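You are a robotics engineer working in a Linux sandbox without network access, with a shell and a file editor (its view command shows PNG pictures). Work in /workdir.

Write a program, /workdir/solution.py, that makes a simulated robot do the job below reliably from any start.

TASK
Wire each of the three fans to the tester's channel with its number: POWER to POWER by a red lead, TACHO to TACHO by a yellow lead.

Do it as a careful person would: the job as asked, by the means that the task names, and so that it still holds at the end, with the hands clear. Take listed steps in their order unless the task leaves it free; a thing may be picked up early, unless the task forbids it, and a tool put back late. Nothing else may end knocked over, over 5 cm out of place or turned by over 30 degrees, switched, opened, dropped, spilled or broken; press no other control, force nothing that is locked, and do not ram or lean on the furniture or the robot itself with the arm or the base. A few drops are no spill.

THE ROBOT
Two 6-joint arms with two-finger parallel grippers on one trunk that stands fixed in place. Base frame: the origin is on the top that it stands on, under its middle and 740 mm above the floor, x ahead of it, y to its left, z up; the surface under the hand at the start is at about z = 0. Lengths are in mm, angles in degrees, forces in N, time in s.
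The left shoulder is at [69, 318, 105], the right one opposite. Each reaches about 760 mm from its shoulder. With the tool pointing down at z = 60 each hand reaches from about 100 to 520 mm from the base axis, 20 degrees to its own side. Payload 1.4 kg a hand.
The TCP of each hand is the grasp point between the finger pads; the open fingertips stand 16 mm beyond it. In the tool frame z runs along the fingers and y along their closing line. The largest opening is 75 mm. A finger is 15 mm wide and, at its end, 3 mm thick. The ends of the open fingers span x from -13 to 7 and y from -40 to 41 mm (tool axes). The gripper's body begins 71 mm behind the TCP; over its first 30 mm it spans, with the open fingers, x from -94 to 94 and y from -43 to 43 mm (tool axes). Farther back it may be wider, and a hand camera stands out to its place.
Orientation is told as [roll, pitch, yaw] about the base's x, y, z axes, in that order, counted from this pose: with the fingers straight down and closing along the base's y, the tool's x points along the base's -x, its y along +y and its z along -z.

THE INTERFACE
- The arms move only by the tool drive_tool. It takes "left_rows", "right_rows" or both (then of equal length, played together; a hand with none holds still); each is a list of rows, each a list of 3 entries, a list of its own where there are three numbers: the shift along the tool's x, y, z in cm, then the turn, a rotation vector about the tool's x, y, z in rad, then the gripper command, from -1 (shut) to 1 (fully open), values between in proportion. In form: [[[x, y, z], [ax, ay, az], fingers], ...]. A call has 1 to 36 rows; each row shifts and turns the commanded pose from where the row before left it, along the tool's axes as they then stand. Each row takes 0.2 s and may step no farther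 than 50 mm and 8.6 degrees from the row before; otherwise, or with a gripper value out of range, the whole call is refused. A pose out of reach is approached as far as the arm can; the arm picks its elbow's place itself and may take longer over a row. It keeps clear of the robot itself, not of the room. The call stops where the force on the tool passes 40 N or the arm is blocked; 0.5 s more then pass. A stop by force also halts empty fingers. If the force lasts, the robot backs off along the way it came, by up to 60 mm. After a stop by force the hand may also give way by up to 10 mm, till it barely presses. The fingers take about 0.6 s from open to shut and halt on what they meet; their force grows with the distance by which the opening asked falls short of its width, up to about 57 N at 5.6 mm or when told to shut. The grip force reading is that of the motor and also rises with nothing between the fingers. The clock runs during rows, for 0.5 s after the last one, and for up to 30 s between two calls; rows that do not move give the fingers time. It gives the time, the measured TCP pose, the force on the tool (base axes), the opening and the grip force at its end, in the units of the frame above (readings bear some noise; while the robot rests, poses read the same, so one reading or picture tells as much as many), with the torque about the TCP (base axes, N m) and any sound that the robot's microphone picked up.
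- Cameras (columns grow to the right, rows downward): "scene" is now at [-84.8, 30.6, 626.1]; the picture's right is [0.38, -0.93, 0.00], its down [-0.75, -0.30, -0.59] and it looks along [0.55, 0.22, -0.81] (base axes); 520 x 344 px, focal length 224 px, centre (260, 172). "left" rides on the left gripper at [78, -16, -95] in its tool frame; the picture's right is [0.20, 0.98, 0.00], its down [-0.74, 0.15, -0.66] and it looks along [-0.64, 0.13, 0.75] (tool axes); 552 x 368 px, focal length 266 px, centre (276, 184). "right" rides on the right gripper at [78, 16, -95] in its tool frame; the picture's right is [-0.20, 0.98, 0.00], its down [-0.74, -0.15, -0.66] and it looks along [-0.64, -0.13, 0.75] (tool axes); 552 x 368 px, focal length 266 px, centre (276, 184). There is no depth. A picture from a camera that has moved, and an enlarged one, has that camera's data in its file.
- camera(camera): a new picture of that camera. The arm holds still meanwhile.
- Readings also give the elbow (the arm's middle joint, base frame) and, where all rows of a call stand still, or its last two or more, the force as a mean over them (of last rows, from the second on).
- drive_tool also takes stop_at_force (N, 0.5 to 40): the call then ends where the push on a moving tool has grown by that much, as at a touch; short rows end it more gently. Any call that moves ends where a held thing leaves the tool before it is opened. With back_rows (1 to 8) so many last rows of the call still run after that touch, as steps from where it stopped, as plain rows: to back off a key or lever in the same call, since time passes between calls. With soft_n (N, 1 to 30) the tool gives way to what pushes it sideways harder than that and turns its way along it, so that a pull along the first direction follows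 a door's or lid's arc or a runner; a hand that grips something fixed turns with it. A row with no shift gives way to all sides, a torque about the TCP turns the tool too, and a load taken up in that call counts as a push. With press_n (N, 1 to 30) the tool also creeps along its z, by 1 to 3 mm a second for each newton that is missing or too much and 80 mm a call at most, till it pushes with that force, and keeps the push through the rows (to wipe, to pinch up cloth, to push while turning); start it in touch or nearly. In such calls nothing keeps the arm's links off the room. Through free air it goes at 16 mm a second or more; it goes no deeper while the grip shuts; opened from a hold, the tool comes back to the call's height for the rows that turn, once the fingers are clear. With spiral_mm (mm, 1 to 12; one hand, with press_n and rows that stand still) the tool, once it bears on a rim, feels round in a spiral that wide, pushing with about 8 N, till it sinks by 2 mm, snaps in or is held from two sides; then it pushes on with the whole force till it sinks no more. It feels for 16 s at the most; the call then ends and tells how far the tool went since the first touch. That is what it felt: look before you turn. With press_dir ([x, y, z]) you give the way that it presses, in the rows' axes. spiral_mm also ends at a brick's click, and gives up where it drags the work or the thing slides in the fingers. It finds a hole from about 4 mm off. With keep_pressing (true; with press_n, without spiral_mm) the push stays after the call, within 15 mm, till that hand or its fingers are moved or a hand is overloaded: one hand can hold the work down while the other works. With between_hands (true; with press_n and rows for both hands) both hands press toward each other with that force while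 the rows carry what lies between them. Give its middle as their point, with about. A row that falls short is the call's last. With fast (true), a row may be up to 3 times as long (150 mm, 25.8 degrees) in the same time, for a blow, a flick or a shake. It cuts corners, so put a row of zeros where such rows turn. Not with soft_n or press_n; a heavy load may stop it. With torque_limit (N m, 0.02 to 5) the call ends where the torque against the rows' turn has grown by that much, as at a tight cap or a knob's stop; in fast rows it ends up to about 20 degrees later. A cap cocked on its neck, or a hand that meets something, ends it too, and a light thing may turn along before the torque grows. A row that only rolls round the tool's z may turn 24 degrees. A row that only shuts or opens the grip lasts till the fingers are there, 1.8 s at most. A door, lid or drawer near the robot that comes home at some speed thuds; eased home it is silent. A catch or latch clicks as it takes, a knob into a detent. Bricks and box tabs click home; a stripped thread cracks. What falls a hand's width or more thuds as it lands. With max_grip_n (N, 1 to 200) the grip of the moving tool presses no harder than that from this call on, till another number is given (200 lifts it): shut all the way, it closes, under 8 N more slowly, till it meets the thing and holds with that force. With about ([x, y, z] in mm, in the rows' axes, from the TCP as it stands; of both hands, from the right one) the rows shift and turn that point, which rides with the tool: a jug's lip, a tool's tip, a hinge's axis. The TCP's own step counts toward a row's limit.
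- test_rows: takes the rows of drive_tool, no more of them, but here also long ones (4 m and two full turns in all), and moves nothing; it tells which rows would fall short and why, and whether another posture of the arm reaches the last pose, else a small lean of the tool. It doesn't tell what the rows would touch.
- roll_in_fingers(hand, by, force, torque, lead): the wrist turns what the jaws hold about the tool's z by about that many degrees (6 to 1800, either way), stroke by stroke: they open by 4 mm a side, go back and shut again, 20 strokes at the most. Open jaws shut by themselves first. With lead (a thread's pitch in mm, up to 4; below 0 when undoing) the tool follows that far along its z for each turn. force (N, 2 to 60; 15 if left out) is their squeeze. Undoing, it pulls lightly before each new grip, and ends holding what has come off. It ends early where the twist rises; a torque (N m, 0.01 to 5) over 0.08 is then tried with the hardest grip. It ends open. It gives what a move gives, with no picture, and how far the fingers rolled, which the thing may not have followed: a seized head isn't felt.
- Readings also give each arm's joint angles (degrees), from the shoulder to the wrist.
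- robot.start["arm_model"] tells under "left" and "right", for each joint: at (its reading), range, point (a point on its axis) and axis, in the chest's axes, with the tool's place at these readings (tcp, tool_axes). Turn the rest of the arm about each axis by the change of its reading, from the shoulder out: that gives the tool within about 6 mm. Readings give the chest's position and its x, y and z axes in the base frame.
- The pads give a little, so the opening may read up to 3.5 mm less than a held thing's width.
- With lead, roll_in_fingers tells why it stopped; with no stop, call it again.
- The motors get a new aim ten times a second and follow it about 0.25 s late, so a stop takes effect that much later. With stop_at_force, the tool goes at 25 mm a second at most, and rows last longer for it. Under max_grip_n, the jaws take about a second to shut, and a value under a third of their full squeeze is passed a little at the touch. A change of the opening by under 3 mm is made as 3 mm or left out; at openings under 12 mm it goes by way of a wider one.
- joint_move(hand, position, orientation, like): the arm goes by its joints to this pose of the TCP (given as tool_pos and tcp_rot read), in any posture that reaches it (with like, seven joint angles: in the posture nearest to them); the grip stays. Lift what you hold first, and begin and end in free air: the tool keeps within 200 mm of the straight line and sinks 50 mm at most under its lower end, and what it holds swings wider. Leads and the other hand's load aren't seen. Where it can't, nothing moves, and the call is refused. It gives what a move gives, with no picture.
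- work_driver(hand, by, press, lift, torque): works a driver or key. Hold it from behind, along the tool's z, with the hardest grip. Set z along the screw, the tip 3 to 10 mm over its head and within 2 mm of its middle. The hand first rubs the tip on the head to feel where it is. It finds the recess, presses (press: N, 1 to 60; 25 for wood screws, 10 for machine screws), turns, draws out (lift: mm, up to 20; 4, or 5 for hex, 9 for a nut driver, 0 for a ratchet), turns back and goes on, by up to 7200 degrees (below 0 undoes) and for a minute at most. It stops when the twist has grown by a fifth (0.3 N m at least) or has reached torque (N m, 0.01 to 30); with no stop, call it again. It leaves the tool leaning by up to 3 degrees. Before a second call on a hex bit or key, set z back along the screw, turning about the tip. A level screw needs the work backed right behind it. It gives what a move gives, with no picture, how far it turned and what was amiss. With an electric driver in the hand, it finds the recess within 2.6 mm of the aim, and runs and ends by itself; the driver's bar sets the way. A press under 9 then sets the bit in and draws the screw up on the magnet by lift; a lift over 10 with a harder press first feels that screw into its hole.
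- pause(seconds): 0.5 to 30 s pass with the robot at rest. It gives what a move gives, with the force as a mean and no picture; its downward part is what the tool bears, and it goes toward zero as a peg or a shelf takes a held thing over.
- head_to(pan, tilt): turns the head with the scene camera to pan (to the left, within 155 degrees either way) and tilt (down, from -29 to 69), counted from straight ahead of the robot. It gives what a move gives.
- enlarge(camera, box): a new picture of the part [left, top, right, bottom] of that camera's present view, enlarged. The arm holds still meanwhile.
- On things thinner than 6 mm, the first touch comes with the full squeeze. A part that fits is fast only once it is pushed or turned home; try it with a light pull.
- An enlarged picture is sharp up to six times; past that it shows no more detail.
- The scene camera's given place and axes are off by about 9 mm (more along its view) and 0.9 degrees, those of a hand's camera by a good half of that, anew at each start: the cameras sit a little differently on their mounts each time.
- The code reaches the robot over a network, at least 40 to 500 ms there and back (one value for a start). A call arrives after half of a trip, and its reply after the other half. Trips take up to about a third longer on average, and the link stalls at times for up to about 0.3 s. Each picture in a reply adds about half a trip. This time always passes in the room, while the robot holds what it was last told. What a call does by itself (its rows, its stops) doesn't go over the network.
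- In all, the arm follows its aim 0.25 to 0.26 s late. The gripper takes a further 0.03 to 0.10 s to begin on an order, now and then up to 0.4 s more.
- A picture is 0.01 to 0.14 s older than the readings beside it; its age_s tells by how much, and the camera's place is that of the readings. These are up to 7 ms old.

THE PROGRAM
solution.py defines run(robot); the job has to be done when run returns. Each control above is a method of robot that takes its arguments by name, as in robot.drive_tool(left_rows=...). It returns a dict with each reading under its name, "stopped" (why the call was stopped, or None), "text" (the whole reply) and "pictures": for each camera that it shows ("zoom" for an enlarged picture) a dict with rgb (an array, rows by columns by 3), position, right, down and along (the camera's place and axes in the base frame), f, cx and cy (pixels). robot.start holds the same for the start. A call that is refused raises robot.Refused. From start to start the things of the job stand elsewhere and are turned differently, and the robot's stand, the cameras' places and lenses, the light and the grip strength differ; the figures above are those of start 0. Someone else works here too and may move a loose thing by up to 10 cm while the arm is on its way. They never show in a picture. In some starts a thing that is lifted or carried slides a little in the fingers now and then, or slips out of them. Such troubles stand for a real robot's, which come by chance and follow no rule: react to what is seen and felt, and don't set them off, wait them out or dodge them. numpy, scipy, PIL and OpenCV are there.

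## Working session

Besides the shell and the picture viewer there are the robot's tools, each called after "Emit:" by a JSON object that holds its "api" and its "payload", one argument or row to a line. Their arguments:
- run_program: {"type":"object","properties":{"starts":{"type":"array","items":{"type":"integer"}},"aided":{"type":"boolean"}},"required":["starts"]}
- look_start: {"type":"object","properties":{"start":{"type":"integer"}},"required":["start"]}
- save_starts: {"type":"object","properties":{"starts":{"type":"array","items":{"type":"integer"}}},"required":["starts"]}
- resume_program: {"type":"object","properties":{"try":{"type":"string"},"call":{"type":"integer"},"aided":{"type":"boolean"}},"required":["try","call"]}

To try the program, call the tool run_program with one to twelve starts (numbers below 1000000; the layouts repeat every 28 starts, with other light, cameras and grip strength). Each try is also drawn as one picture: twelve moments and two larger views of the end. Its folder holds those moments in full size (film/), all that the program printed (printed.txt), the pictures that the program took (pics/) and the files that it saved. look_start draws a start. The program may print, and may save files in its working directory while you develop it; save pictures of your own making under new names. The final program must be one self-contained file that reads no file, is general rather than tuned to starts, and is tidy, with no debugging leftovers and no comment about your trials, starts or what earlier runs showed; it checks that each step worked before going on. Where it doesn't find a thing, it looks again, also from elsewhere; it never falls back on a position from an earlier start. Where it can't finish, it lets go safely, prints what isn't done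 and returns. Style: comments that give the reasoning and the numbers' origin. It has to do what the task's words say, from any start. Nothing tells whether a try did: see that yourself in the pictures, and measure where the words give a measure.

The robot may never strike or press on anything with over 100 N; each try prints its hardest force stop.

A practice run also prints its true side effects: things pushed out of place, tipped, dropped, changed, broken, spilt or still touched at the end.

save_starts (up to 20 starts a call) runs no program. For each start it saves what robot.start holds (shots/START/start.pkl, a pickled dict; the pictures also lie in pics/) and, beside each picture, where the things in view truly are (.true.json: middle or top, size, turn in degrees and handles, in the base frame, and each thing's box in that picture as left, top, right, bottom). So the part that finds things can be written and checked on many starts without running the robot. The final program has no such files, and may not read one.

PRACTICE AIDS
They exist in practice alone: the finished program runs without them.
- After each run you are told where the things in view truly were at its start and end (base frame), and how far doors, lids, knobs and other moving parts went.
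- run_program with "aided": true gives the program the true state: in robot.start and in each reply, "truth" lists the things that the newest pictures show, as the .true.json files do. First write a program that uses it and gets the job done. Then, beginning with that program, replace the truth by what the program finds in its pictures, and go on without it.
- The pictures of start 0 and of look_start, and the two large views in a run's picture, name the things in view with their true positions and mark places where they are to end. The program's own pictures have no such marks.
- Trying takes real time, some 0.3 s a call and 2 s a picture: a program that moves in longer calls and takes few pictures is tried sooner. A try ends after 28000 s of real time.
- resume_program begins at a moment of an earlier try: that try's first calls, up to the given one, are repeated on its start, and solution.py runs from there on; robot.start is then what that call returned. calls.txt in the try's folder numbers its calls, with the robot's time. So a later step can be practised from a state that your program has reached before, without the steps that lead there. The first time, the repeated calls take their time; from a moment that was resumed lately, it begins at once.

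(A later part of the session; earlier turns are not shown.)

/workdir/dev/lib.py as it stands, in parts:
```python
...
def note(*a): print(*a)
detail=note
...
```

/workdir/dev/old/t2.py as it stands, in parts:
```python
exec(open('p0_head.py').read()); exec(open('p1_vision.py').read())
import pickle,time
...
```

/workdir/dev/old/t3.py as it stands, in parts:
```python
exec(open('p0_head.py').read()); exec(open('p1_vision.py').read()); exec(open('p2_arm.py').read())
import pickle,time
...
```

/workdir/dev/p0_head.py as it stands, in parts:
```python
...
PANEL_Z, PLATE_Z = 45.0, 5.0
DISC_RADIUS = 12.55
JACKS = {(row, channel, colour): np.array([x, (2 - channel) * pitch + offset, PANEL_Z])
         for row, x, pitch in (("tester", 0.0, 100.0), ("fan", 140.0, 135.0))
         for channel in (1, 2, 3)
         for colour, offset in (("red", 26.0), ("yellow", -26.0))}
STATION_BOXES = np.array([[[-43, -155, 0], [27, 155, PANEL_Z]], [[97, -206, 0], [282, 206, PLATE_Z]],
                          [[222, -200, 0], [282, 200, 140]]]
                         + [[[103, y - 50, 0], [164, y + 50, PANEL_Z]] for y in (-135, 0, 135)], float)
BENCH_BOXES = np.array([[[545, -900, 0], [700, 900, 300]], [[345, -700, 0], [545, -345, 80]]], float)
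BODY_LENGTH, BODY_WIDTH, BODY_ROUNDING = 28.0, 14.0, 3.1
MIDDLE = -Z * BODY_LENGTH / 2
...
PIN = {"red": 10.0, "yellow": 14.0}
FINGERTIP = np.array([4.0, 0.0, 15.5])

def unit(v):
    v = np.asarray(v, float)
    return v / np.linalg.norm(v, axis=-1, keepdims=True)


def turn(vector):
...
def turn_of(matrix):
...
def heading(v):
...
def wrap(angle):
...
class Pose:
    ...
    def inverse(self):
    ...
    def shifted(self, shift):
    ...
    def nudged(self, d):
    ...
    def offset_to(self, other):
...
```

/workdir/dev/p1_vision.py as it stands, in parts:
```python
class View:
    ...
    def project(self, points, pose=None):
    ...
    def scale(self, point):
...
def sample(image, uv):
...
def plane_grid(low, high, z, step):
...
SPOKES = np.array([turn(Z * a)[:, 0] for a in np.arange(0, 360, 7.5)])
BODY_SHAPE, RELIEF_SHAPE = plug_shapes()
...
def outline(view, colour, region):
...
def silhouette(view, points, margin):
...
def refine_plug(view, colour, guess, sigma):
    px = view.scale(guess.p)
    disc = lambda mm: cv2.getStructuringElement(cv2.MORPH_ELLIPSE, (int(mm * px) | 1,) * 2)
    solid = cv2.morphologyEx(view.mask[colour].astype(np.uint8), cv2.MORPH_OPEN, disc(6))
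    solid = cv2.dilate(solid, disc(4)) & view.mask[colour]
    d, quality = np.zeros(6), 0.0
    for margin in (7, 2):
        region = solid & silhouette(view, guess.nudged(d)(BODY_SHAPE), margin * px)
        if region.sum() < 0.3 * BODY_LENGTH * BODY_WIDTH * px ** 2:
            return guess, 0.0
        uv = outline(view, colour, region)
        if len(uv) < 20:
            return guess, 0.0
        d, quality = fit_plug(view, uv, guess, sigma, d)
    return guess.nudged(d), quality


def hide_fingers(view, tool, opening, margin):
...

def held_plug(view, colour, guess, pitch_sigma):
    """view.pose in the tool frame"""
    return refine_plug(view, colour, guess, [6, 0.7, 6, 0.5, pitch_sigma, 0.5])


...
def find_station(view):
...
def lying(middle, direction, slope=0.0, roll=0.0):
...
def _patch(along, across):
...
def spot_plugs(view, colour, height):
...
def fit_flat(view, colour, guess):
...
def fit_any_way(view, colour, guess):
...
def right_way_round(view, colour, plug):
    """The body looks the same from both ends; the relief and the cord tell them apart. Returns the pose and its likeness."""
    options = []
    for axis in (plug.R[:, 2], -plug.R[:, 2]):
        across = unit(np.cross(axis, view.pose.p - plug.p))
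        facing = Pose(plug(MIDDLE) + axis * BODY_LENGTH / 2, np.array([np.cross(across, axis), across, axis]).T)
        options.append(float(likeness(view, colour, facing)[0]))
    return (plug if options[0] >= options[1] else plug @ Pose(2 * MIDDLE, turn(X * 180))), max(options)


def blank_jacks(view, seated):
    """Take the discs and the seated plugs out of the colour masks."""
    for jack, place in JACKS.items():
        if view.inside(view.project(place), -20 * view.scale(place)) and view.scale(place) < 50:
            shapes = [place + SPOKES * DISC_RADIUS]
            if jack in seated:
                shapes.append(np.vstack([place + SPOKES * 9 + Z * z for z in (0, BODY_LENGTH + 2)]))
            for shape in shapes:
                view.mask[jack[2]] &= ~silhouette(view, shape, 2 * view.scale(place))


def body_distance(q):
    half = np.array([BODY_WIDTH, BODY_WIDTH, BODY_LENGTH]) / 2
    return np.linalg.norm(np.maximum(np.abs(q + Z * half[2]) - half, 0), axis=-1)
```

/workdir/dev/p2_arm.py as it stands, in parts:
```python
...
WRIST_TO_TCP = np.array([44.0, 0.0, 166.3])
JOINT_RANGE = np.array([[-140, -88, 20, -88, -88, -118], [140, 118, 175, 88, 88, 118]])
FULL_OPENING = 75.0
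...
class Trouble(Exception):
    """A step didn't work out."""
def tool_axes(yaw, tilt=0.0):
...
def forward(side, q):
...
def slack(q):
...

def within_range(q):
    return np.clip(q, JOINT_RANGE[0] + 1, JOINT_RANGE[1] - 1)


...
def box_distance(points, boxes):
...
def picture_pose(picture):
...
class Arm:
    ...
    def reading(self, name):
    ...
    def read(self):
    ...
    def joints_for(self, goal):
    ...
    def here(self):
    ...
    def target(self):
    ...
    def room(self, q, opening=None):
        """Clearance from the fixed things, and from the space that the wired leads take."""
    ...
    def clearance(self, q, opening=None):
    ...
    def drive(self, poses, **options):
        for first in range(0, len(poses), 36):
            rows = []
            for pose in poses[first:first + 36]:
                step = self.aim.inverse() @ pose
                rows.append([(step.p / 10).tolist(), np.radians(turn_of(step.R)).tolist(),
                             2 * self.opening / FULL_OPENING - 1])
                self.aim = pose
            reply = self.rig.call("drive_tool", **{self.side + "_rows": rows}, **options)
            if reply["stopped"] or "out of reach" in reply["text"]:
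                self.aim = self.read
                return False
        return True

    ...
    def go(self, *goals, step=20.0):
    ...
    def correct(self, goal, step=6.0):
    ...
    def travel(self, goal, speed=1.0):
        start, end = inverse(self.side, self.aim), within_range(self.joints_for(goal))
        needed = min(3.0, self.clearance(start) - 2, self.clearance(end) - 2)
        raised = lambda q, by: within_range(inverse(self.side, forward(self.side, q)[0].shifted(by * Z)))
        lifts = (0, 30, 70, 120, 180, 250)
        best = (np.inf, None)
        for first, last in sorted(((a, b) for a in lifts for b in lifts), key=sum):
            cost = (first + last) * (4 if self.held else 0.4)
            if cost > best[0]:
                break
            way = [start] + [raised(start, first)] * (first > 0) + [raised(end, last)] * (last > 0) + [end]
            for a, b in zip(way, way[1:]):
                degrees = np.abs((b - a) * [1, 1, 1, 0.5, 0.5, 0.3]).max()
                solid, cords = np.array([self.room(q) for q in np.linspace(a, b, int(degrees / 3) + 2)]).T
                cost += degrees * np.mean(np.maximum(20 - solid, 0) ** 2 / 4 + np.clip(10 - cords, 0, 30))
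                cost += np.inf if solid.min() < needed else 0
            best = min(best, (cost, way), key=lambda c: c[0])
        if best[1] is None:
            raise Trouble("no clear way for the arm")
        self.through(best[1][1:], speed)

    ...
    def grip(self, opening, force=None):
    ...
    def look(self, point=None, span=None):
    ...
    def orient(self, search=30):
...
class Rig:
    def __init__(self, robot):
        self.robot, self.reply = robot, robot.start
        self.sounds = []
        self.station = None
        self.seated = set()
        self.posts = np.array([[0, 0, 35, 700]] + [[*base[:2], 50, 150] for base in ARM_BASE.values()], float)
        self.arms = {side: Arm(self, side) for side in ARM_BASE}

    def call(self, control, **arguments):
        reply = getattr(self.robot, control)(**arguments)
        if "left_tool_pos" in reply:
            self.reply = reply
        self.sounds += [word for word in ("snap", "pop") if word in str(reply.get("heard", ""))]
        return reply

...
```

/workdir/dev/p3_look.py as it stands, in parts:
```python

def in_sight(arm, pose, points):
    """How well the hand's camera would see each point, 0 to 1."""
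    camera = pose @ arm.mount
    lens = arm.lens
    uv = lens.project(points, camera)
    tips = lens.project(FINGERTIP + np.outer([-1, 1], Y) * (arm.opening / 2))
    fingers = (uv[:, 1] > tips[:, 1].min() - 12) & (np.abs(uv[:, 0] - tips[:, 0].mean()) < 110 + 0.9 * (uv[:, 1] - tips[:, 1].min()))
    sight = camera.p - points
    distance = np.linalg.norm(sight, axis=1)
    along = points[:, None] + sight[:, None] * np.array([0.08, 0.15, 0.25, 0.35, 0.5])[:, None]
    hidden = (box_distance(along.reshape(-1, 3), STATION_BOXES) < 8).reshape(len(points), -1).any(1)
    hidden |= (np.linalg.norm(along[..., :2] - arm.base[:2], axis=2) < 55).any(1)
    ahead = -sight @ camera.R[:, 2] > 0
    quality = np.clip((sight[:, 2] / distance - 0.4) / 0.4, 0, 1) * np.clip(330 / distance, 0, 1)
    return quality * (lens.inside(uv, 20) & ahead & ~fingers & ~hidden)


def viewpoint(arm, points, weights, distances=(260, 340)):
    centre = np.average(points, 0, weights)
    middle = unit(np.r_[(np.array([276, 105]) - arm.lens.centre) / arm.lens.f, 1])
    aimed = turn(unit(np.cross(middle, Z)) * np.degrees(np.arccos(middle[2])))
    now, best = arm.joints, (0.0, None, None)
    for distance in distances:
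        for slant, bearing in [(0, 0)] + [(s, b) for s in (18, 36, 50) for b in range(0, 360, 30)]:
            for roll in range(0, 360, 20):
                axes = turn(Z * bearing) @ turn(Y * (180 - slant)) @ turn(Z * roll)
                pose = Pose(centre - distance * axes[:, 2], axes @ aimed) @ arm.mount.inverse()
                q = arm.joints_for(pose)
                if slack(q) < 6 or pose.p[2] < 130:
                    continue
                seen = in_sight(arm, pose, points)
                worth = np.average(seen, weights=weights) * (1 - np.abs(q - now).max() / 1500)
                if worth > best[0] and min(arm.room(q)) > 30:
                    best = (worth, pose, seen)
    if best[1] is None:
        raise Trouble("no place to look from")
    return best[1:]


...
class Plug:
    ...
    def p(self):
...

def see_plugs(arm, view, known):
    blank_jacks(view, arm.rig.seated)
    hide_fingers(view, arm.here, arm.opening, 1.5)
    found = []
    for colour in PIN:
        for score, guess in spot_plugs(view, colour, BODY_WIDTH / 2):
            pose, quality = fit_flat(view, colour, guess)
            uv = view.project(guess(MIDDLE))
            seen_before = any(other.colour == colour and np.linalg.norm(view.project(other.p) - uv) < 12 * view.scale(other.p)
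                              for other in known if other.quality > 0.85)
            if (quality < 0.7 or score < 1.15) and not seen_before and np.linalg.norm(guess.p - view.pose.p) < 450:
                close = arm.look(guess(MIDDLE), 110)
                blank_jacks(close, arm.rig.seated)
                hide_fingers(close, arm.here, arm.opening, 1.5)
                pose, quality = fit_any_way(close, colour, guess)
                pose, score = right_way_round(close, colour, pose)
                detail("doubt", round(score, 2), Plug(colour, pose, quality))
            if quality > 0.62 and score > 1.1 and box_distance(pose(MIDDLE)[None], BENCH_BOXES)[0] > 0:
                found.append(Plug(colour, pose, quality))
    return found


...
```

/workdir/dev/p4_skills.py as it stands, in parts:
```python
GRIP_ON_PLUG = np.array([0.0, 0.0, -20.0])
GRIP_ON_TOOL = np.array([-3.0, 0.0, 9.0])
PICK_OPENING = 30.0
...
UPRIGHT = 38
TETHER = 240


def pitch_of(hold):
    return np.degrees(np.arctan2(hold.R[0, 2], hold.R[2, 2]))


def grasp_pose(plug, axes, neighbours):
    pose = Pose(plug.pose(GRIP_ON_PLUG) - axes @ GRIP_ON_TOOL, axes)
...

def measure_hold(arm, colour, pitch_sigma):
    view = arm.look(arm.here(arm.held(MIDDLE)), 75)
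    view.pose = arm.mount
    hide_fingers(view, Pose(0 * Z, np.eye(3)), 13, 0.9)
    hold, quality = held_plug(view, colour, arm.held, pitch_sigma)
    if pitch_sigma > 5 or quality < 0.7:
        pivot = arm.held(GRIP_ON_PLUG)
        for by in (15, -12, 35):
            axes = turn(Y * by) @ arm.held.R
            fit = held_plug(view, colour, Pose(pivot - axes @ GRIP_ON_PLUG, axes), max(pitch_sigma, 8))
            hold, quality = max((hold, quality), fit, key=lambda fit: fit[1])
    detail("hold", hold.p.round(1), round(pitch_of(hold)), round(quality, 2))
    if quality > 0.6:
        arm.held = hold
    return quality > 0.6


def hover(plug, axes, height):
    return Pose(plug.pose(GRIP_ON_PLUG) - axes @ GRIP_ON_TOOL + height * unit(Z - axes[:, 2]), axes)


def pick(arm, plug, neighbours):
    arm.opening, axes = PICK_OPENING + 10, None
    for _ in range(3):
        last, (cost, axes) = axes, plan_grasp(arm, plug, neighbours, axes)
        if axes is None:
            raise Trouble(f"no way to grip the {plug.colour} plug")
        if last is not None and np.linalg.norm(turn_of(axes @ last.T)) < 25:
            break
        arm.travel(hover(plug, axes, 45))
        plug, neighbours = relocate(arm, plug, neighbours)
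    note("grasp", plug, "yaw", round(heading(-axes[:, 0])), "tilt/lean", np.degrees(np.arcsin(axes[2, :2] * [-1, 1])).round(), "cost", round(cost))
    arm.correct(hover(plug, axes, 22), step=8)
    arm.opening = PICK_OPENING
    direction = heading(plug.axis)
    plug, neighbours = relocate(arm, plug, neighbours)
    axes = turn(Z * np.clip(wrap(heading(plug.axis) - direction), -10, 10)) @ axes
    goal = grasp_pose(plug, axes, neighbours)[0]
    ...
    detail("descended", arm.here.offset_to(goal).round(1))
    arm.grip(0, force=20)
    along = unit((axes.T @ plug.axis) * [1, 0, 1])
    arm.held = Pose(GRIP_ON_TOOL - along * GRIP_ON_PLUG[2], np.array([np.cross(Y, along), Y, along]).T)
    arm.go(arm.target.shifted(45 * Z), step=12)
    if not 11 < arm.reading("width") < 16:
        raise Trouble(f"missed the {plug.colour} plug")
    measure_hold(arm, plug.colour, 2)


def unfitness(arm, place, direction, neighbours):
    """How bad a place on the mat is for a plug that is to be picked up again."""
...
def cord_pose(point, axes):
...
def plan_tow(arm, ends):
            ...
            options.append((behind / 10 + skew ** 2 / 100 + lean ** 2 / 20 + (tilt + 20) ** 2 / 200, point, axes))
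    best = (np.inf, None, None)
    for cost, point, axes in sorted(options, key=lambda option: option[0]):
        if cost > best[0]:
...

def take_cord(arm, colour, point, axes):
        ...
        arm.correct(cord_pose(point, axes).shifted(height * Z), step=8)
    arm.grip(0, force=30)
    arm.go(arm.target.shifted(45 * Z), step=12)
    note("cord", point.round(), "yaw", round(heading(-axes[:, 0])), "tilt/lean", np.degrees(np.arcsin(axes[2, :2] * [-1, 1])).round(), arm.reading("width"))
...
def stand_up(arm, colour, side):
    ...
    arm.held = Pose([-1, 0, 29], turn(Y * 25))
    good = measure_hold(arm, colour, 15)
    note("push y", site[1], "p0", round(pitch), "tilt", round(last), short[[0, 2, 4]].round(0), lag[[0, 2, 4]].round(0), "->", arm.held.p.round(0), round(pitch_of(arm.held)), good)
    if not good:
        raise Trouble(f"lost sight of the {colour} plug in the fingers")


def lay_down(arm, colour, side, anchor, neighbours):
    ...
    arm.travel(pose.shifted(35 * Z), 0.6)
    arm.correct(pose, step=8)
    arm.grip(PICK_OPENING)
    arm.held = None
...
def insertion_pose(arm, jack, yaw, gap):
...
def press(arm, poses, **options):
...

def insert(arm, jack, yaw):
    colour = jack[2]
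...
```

View /workdir/view/a.png

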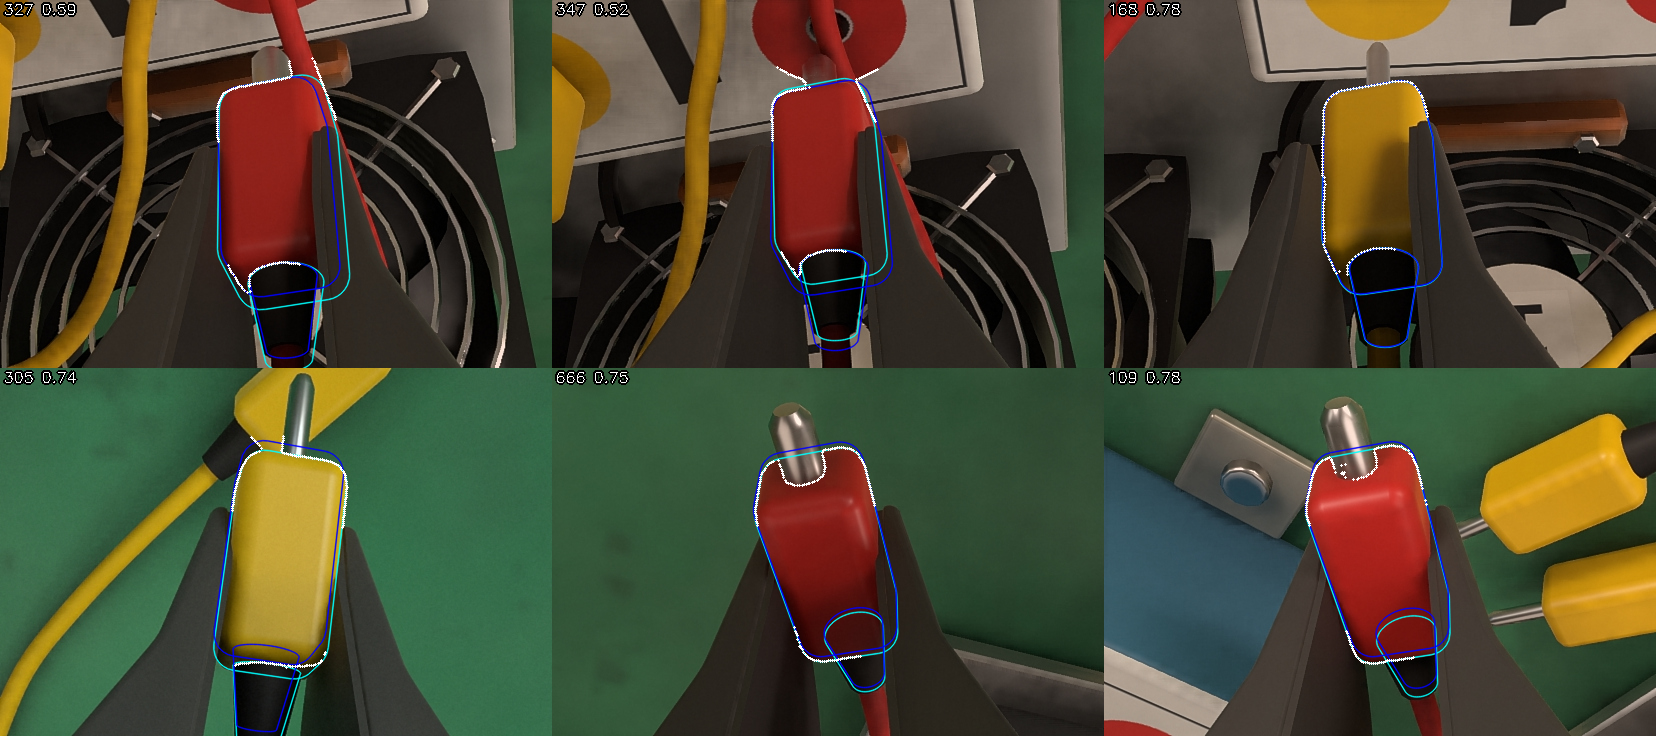

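```bash
cd /workdir/dev; python3 - <<'E'
import re
def sub(f,a,b,n=1):
    s=open(f).read(); assert s.count(a)>=1,(f,a); open(f,'w').write(s.replace(a,b) if n==0 else s.replace(a,b,n))
# ---- vision
sub('p1_vision.py','''        uv = outline(view, colour, region)
        if len(uv) < 20:''','''        uv = outline(view, colour, region)
        if guess.inverse()(view.pose.p)[2] > 0 and len(uv):
            pin = np.vstack([SPOKES * 3.5, SPOKES * 3.5 + Z * PIN[colour]])
            uv = uv[sample(silhouette(view, guess.nudged(d)(pin), 0), uv) < 0.5]
        if len(uv) < 20:''')
sub('p1_vision.py','''def held_plug(view, colour, guess, pitch_sigma):
    """view.pose in the tool frame"""
    return refine_plug(view, colour, guess, [6, 0.7, 6, 0.5, pitch_sigma, 0.5])
''','''def hide_other_colour(view, colour, px):
    other = view.mask["red" if colour == "yellow" else "yellow"].astype(np.uint8)
    kernel = np.ones((int(1.5 * px) | 1,) * 2, np.uint8)
    view.hidden |= cv2.dilate(cv2.erode(other, kernel), kernel, iterations=2) > 0


def held_plug(view, colour, guess, pitch_sigma):
    """view.pose in the tool frame"""
    centred = Pose(guess.p * [1, 0, 1], turn(Y * pitch_of(guess)))
    hold, quality = refine_plug(view, colour, centred, [6, 0.25, 6, 0.5, pitch_sigma, 0.5])
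    return hold, quality * (abs(hold.p[1]) < 0.9)


def pitch_of(hold):
    return np.degrees(np.arctan2(hold.R[0, 2], hold.R[2, 2]))


def standing_proud(view, jack, yaw):
    """How far the plug stands out of the jack: inf if the jack is empty, None if the view doesn't tell."""
    place, colour, px = JACKS[jack], jack[2], view.scale(JACKS[jack])
    covered = lambda points: sample(view.mask[colour], view.project(place + points)).mean()
    if covered(np.vstack([SPOKES * 3 + Z * z for z in (20, 26)])) < 0.25 and covered(SPOKES * 9) > 0.6:
        return np.inf
    view.hidden |= silhouette(view, place + SPOKES * DISC_RADIUS, px)
    hide_other_colour(view, colour, px)
    plug, quality = max((refine_plug(view, colour, Pose(place + z * Z, tool_axes(yaw)), [0.5, 0.5, 5, 1, 1, 10]) for z in (0, 6)),
                        key=lambda fit: fit[1])
    detail("proud", jack, round(plug.p[2] - PANEL_Z, 1), round(quality, 2))
    return plug.p[2] - PANEL_Z if quality > 0.7 else None
''')
sub('p4_skills.py','''def pitch_of(hold):
    return np.degrees(np.arctan2(hold.R[0, 2], hold.R[2, 2]))


''','')
# ---- arm
sub('p2_arm.py','[[-140, -88, 20, -88, -88, -118]','[[-140, -88, 32, -88, -88, -118]')
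sub('p2_arm.py','''def within_range(q):
    return np.clip(q, JOINT_RANGE[0] + 1, JOINT_RANGE[1] - 1)''','''def within_range(q, margin=1):
    return np.clip(q, JOINT_RANGE[0] + margin, JOINT_RANGE[1] - margin)''')
sub('p2_arm.py','forward(self.side, q)[0].shifted(by * Z)))','forward(self.side, q)[0].shifted(by * Z)), 4)')
sub('p2_arm.py','''            if reply["stopped"] or "out of reach" in reply["text"]:
''','''            lag = np.linalg.norm(self.aim.offset_to(self.read) / ([25] * 3 + [7] * 3))
            if reply["stopped"] or ("out of reach" in reply["text"] and lag > 1):
''')
sub('p2_arm.py','''        self.seated = set()''','''        self.seated = {}''')
sub('p2_arm.py','''        reply = getattr(self.robot, control)(**arguments)
''','''        try:
            reply = getattr(self.robot, control)(**arguments)
        except self.robot.Refused as refusal:
            raise Trouble(f"{control} was refused: {refusal}") from None
''')
sub('p2_arm.py','''            rows = []
            for pose in poses[first:first + 36]:
                step = self.aim.inverse() @ pose
                rows.append([(step.p / 10).tolist(), np.radians(turn_of(step.R)).tolist(),
                             2 * self.opening / FULL_OPENING - 1])
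                self.aim = pose
            reply = self.rig.call("drive_tool", **{self.side + "_rows": rows}, **options)
''','''            part = [self.aim] + poses[first:first + 36]
            rows = [[(step.p / 10).tolist(), np.radians(turn_of(step.R)).tolist(), 2 * self.opening / FULL_OPENING - 1]
                    for step in (a.inverse() @ b for a, b in zip(part, part[1:]))]
            reply = self.rig.call("drive_tool", **{self.side + "_rows": rows}, **options)
            self.aim = part[-1]
''')
# ---- look
sub('p3_look.py','def in_sight(arm, pose, points):','def in_sight(arm, pose, points, slant):')
sub('p3_look.py','''    quality = np.clip((sight[:, 2] / distance - 0.4) / 0.4, 0, 1) * np.clip(330 / distance, 0, 1)
''','''    seen_at = np.degrees(np.arccos(sight[:, 2] / distance))
    quality = np.interp(seen_at, *slant) * np.clip(330 / distance, 0, 1)
''')
sub('p3_look.py','def viewpoint(arm, points, weights, distances=(260, 340)):','def viewpoint(arm, points, weights, slant=FROM_ABOVE, tried=()):')
sub('p3_look.py','''    for distance in distances:
        for slant, bearing in [(0, 0)] + [(s, b) for s in (18, 36, 50) for b in range(0, 360, 30)]:
            for roll in range(0, 360, 20):
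                axes = turn(Z * bearing) @ turn(Y * (180 - slant)) @ turn(Z * roll)
                pose = Pose(centre - distance * axes[:, 2], axes @ aimed) @ arm.mount.inverse()
                q = arm.joints_for(pose)
                if slack(q) < 6 or pose.p[2] < 130:
                    continue
                seen = in_sight(arm, pose, points)
                worth = np.average(seen, weights=weights) * (1 - np.abs(q - now).max() / 1500)
                if worth > best[0] and min(arm.room(q)) > 30:
                    best = (worth, pose, seen)
''','''    directions = [(0, 0)] + list(itertools.product((18, 36, 50), range(0, 360, 30)))
    for distance, (off_vertical, bearing), roll in itertools.product((260, 340), directions, range(0, 360, 20)):
        axes = turn(Z * bearing) @ turn(Y * (180 - off_vertical)) @ turn(Z * roll)
        camera = Pose(centre - distance * axes[:, 2], axes @ aimed)
        pose = camera @ arm.mount.inverse()
        q = arm.joints_for(pose)
        if slack(q) < 6 or pose.p[2] < 130:
            continue
        seen = in_sight(arm, pose, points, slant)
        novelty = min([1] + [0.3 + np.linalg.norm(camera.p - place) / 140 for place in tried])
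        worth = np.average(seen, weights=weights) * novelty * (1 - np.abs(q - now).max() / 1500)
        if worth > best[0] and min(arm.room(q)) > 30:
            best = (worth, pose, seen)
''')
s=open('p3_look.py').read()
s='\n\nFROM_ABOVE = ([37, 66], [1, 0])\nFROM_THE_SIDE = ([25, 40, 55, 68], [0, 1, 1, 0])\n'+s
s=s[:s.index('def see_plugs')]+'''def see_plugs(arm, view, known, wanted):
    blank_jacks(view, arm.rig.seated)
    hide_fingers(view, arm.here, arm.opening, 1.5)
    found = []
    for colour in PIN:
        for score, guess in spot_plugs(view, colour, BODY_WIDTH / 2):
            if box_distance(guess(MIDDLE)[None], BENCH_BOXES)[0] < 0:
                continue
            pose, quality = fit_flat(view, colour, guess)
            uv = view.project(guess(MIDDLE))
            seen_before = any(other.colour == colour and np.linalg.norm(view.project(other.p) - uv) < 12 * view.scale(other.p)
                              for other in known if other.quality > 0.85)
            likely = score > 1.15 or box_distance(guess(MIDDLE)[None], STATION_BOXES)[0] > 35
            if quality > 0.7 and score > 1.15:
                found.append(Plug(colour, pose, quality))
            elif colour in wanted and likely and not seen_before and np.linalg.norm(guess.p - view.pose.p) < 450:
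                close = arm.look(guess(MIDDLE), 110)
                blank_jacks(close, arm.rig.seated)
                hide_fingers(close, arm.here, arm.opening, 1.5)
                pose, quality = fit_any_way(close, colour, guess)
                pose, score = right_way_round(close, colour, pose)
                detail("doubt", round(score, 2), Plug(colour, pose, quality))
                if quality > 0.5 and score > 1.1:
                    found.append(Plug(colour, pose, quality))
    return found


def survey(arm, points, weights, wanted, enough):
    plugs, tried = [], []
    arm.opening = FULL_OPENING
    for count in range(1, 7):
        pose, seen = viewpoint(arm, points, weights, tried=tried)
        arm.travel(pose)
        view, _ = arm.orient()
        tried.append(view.pose.p)
        for plug in see_plugs(arm, view, plugs, wanted):
            same = [other for other in plugs if other.colour == plug.colour and np.linalg.norm(plug.p - other.p) < 12]
            plugs = [other for other in plugs if other not in same] + [max(same + [plug], key=lambda p: p.quality)]
        if enough(plugs, count):
            break
        weights = weights * ((1 - seen) ** 2 + 0.01)
    note("survey", count, plugs)
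    return plugs


def inspect(arm):
    """Returns the plugs that aren't home, as {jack: how far it stands out}, and those that couldn't be seen."""
    heights, tried = {jack: [] for jack in arm.rig.seated}, []
    arm.opening = FULL_OPENING
    for _ in range(6):
        jacks = [jack for jack, found in heights.items() if len(found) < 2 and min(found, default=np.inf) > HOME]
        if not jacks:
            break
        points = np.array([JACKS[jack] + Z * BODY_LENGTH for jack in jacks])
        pose, seen = viewpoint(arm, points, np.ones(len(jacks)), FROM_THE_SIDE, tried)
        arm.travel(pose)
        view, rim_points = arm.orient()
        tried.append(view.pose.p)
        for jack, point, worth in zip(jacks, points, seen):
            if worth > 0.3 and rim_points >= 60:
                height = standing_proud(arm.look(point - 10 * Z, 100), jack, arm.rig.seated[jack])
                heights[jack] += [] if height is None else [height]
    note("inspect", len(tried), " ".join(f"{j[0][0]}{j[1]}{j[2][0]}{np.round(h, 1)}" for j, h in heights.items()))
    return ({jack: min(found) for jack, found in heights.items() if len(found) > 1 and min(found) > HOME or found == [np.inf]},
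            [jack for jack, found in heights.items() if not found])
'''
s=s.replace('FROM_THE_SIDE = ([25, 40, 55, 68], [0, 1, 1, 0])\n','FROM_THE_SIDE = ([25, 40, 55, 68], [0, 1, 1, 0])\nHOME = 2.5\n')
open('p3_look.py','w').write(s)
# ---- skills
s=open('p4_skills.py').read()
a=s.index('def measure_hold'); b=s.index('def hover')
s=s[:a]+'''def measure_hold(arm, colour, pitch_sigma):
    if not 9 < arm.reading("width") < 22:
        raise Trouble(f"the {colour} plug has left the fingers")
    view = arm.look(arm.here(arm.held(MIDDLE)), 75)
    view.pose = arm.mount
    hide_fingers(view, Pose(0 * Z, np.eye(3)), 13, 0.9)
    hide_other_colour(view, colour, view.scale(FINGERTIP))
    hold, quality = held_plug(view, colour, arm.held, pitch_sigma)
    if pitch_sigma > 5 or quality < 0.75:
        pivot = arm.held(GRIP_ON_PLUG)
        for by in (15, -12, 35):
            axes = turn(Y * by) @ arm.held.R
            fit = held_plug(view, colour, Pose(pivot - axes @ GRIP_ON_PLUG, axes), max(pitch_sigma, 8))
            hold, quality = max((hold, quality), fit, key=lambda fit: fit[1])
    detail("hold", hold.p.round(1), round(pitch_of(hold)), round(quality, 2))
    if quality > 0.72:
        arm.held = hold
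    return quality > 0.72


def find_hold(arm, colour):
    """Measure a hold that may have changed a lot; where a cord is in the way, look again from higher up."""
    for _ in range(3):
        if measure_hold(arm, colour, 15):
            return
        arm.go(arm.target.shifted([-15, 0, 20]), step=12)
    raise Trouble(f"lost sight of the {colour} plug in the fingers")


def nominal_hold(pitch):
    axes = turn(Y * pitch)
    return Pose(GRIP_ON_TOOL - axes @ GRIP_ON_PLUG, axes)


'''+s[b:]
s=s.replace('''    arm.grip(0, force=20)
    along = unit((axes.T @ plug.axis) * [1, 0, 1])
    arm.held = Pose(GRIP_ON_TOOL - along * GRIP_ON_PLUG[2], np.array([np.cross(Y, along), Y, along]).T)
    arm.go(arm.target.shifted(45 * Z), step=12)
    if not 11 < arm.reading("width") < 16:
        raise Trouble(f"missed the {plug.colour} plug")
''','''    arm.grip(0, force=20)
    arm.go(arm.target.shifted(15 * Z), step=8)
    if not 11 < arm.reading("width") < 16:
        arm.grip(PICK_OPENING)
        raise Trouble(f"missed the {plug.colour} plug")
    arm.held = nominal_hold(pitch_of(Pose(0 * Z, axes.T @ plug.pose.R)))
    arm.go(arm.target.shifted(30 * Z), step=12)
''')
s=s.replace('''    arm.grip(0, force=30)
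''','''    arm.correct(cord_pose(point, axes).shifted(-5 * Z), step=8)
    arm.grip(0, force=30)
''')
s=s.replace('''    good = measure_hold(arm, colour, 15)
''','''    find_hold(arm, colour)
''').replace('''round(pitch_of(arm.held)), good)
    if not good:
        raise Trouble(f"lost sight of the {colour} plug in the fingers")
''','''round(pitch_of(arm.held)))
''')
a=s.index('    best = (np.inf, None, None)\n    for place in plane_grid((-40, 215)'); b=s.index('    arm.correct(pose, step=8)\n    arm.grip(PICK_OPENING)')
s=s[:a]+'''    options = []
    for place in plane_grid((-40, 215), (141, 306), BODY_WIDTH / 2, 30).reshape(-1, 3) * [1, side, 1]:
        stretch = 0 if anchor is None else max(np.linalg.norm((place - anchor)[:2]) - TETHER + 20, 0)
        outward = side * 120 if anchor is None else heading(place - anchor)
        for direction in range(0, 360, 15):
            axes = tool_axes(direction + 180 * (pitch > 0), tilt)
            pose = Pose(np.r_[(place - axes @ arm.held(MIDDLE))[:2], 2 - lowest], axes)
            q = arm.joints_for(pose)
            if slack(q) > 2 and arm.clearance(q, PICK_OPENING) > 10:
                cost = (3 * stretch + abs(wrap(direction - outward)) / 5 + abs(abs(place[1]) - 275) / 5 + abs(place[0] - 20) / 10
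                        + 4 * max(8 - slack(q), 0) + unfitness(arm, place, direction, neighbours))
                options.append([cost, pose, lying(place, direction)])
    if not options:
        raise Trouble("no place to lay the plug")
    for _ in range(3):
        chosen = min(options, key=lambda option: option[0])
        cost, pose, left = chosen
        note("lay", Plug(colour, left, 0), "pitch", round(pitch), "cost", round(cost))
        arm.travel(pose.shifted(45 * Z), 0.6)
        view = arm.look()
        hide_fingers(view, arm.here, BODY_WIDTH, 3)
        view.hidden |= silhouette(view, (arm.here @ arm.held)(np.vstack([BODY_SHAPE, RELIEF_SHAPE])), 3 * view.scale(arm.here.p))
        clutter = (view.mask["red"] | view.mask["yellow"]) & ~view.hidden
        for option in options:
            option[0] += 300 * sample(clutter, view.project(option[2](FOOTPRINT))).mean()
        if chosen[0] < min(option[0] for option in options) + 15:
            break
'''+s[b:]
s=s.replace('TETHER = 240\n','TETHER = 240\nFOOTPRINT = _patch(range(-36, 16, 3), range(-15, 16, 3))\n')
a=s.index('def insert(arm')
s=s[:a]+'''def insert(arm, jack, yaw, sidestep):
    """One go at pushing the held plug home. Returns whether it has snapped in."""
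    colour = jack[2]
    pin = lambda: (arm.here @ arm.held)(Z * PIN[colour]) - JACKS[jack]
    above = lambda gap, aside=0: insertion_pose(arm, jack, yaw, gap).shifted(aside * Y)
    arm.travel(above(30, sidestep), 0.6)
    arm.orient()
    arm.correct(above(16, sidestep))
    measure_hold(arm, colour, 3)
    if sidestep:
        for gap, aside in ((3, sidestep), (1.5, sidestep), (1.5, -sidestep / 2)):
            arm.orient(12)
            arm.correct(above(gap, aside))
    for gap in (2.5 if sidestep else 5, 2.5, 2.5, 2.5, 2.5, 2.5):
        _, rim_points = arm.orient(12)
        lean = np.degrees(np.linalg.norm((arm.here @ arm.held).R[:2, 2]))
        if np.linalg.norm(pin()[:2]) < 0.8 and lean < 1.5 and pin()[2] < 4.5:
            break
        arm.correct(above(gap))
    tip = pin()
    home = press(arm, [arm.aim] * 10, spiral_mm=4)
    note("insert", jack, "yaw", yaw, "tip", tip.round(1), round(lean, 1), rim_points, "->", pin().round(1), home)
    if home or (pin()[2] < -4 and rock(arm, colour)):
        release(arm, jack, yaw)
        return True
    arm.go(arm.here.shifted(35 * Z), step=5)
    return False


def rock(arm, colour):
    tip = Pose(arm.held(Z * PIN[colour]), arm.held.R)
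    circle = [[3 * np.sin(a), 3 * np.cos(a)] for a in np.linspace(0, 2 * np.pi, 19)]
    leans = [[0, a] for a in (0, 0, 0, 1, 2, 3, 4, 4)] + circle + [[0, 2]] * 2
    home = press(arm, [arm.aim @ tip @ Pose(0 * Z, turn([*lean, 0])) @ tip.inverse() for lean in leans])
    note("rocked", home)
    return home


def way_out(pose):
    back = unit(pose.R[:, 0] * [1, 1, 0])
    return pose.shifted(12 * back + 25 * Z), pose.shifted(45 * back + 70 * Z)


def release(arm, jack, yaw):
    arm.held = None
    arm.rig.seated[jack] = yaw
    arm.grip(26)
    arm.go(*way_out(arm.target), step=12)


def unplug(arm, jack, proud=0.0):
    """Take a plug out of its jack, by the grip with which it went in."""
    yaw = arm.rig.seated[jack]
    goal = Pose(JACKS[jack] + Z * (proud + 1), tool_axes(yaw)) @ nominal_hold(20).inverse()
    near, far = way_out(goal)
    arm.opening = 26
    arm.travel(far)
    for pose in (near, goal, goal):
        arm.orient()
        arm.correct(pose, step=8)
    if not 11 < arm.grip(0, force=60) < 16:
        arm.grip(26)
        arm.go(near, far, step=12)
        raise Trouble(f"missed the plug in {name_of(jack)}")
    del arm.rig.seated[jack]
    arm.held = nominal_hold(20)
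    pops = arm.rig.sounds.count("pop")
    arm.go(arm.target.shifted(45 * Z), step=4)
    arm.rig.pops_explained += arm.rig.sounds.count("pop") > pops
    note("unplugged", jack, arm.reading("width"))
    find_hold(arm, jack[2])
'''
open('p4_skills.py','w').write(s)
sub('p2_arm.py','''        self.sounds = []
''','''        self.sounds, self.pops_explained = [], 0
''')
sub('p0_head.py','''def unit(v):''','''def name_of(jack):
    row, channel, colour = jack
    return f"{'POWER' if colour == 'red' else 'TACHO'} of {'fan' if row == 'fan' else 'channel'} {channel}"


def unit(v):''')
E
cd /workdir; python3 - <<'E'
exec(open('/workdir/dev/lib.py').read())
out=[]
for d in sorted(glob.glob('shots/*/start.pkl'),key=lambda d:int(d.split('/')[1])):
    s=pickle.load(open(d,'rb')); p=s['pictures']['scene']; sc,st=find_station(View(p,picture_pose(p))); out.append(f"{d.split('/')[1]}:{sc:.1f}")
print(*out)
E
python3 /tmp/t2.py 2>&1 | cut -c1-150
```

```text
0:8.4 1:10.6 2:10.8 3:9.4 4:10.3 5:9.3 6:9.7 7:9.2 8:10.2 9:10.9 10:10.2 11:10.6 12:7.9 13:9.0 14:8.9 15:10.0 16:10.8 17:10.9 18:10.0 19:7.8 20:9.2 21:10.5 22:9.2 23:8.6 24:9.7 25:11.1 26:10.7 27:7.6
24 [27] hold [14.4 -0.2 20.9] 61 0.88 r | prior [14.6  0.  18.5] 62 | [14.7 -0.2 20.5] 63 1.0 | [14.1 -0.  21.3] 62 1.0
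24 [97] hold [16.9 -0.  13.8] 67 0.83 r | prior [16.7  0.  12.4] 80 | [17.1 -0.1 13.2] 70 0.96 | [19.6  0.1  8.6] 79 0.87
24 [111] hold [-1.2 -0.1 25.6] 28 0.86 r | prior [-1.  0. 29.] 25 | [-1.3 -0.1 25.8] 28 0.86 | [-1.3 -0.1 25.8] 28 0.85
24 [155] hold [-11.1   0.7  36.4] 7 0.48 y | prior [-3.7  0.1 32.2] 15 | [-9.9  0.2 34.4] 6 0.52 | [-4.2  0.2 33.3] 16 0.94
24 [305] hold [ 9.8 -0.  20.9] 36 0.76 y | prior [ 8.4  0.  25.4] 35 | [ 9.8  0.  21.1] 37 0.74 | [ 9.8  0.  21.1] 37 0.74
24 [312] hold [-9.8  4.7 42.5] 37 0.44 y | prior [ 9.8 -0.  20.9] 36 | [-3.6  0.6 27.9] 15 0.22 | [ 9.3  0.1 21.3] 36 0.99
3 [109] hold [17.   0.1  8.3] 88 0.78 r | prior [17.   0.   9.2] 90 | [16.8  0.   8.8] 87 1.0 | [16.8  0.   8.1] 89 1.0
3 [168] hold [-4.1  0.  32.9] 12 0.79 y | prior [-4.3 -0.  33.4] 12 | [-4.2  0.  33. ] 12 0.78 | [-4.2  0.  33. ] 12 0.78
3 [327] hold [ 7.   2.4 17.9] 12 0.64 r | prior [ 2.2  0.  27.4] 21 | [ 2.3  0.1 27.2] 20 0.74 | [ 2.2  0.  27.3] 21 0.75
3 [347] hold [ 4.1  0.9 24.3] 18 0.59 r | prior [ 7.   2.4 17.9] 12 | [ 3.2  0.5 25.9] 20 0.6 | [ 3.2  0.5 25.9] 20 0.6
3 [377] hold [16.5  0.3 13.3] 81 0.78 r | prior [16.8  0.  11.7] 82 | [16.4  0.2 13.7] 80 0.98 | [16.5 -0.  13. ] 82 0.92
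3 [438] hold [14.  -0.  17.2] 70 0.81 r | prior [15.8  0.  15.7] 70 | [14.1  0.  17.1] 70 0.94 | [14.   0.  17.2] 70 0.84
3 [626] hold [-3.9 -0.1 32.5] 14 0.84 r | prior [-1.  0. 29.] 25 | [-4.1 -0.2 33. ] 15 0.86 | [-4.1 -0.2 33. ] 15 0.85
3 [666] hold [16.4  0.1  8.6] 90 0.75 r | prior [17.  0.  9.] 90 | [16.3  0.   8.8] 90 1.0 | [13.8 -0.5  7.4] 100 0.87
```

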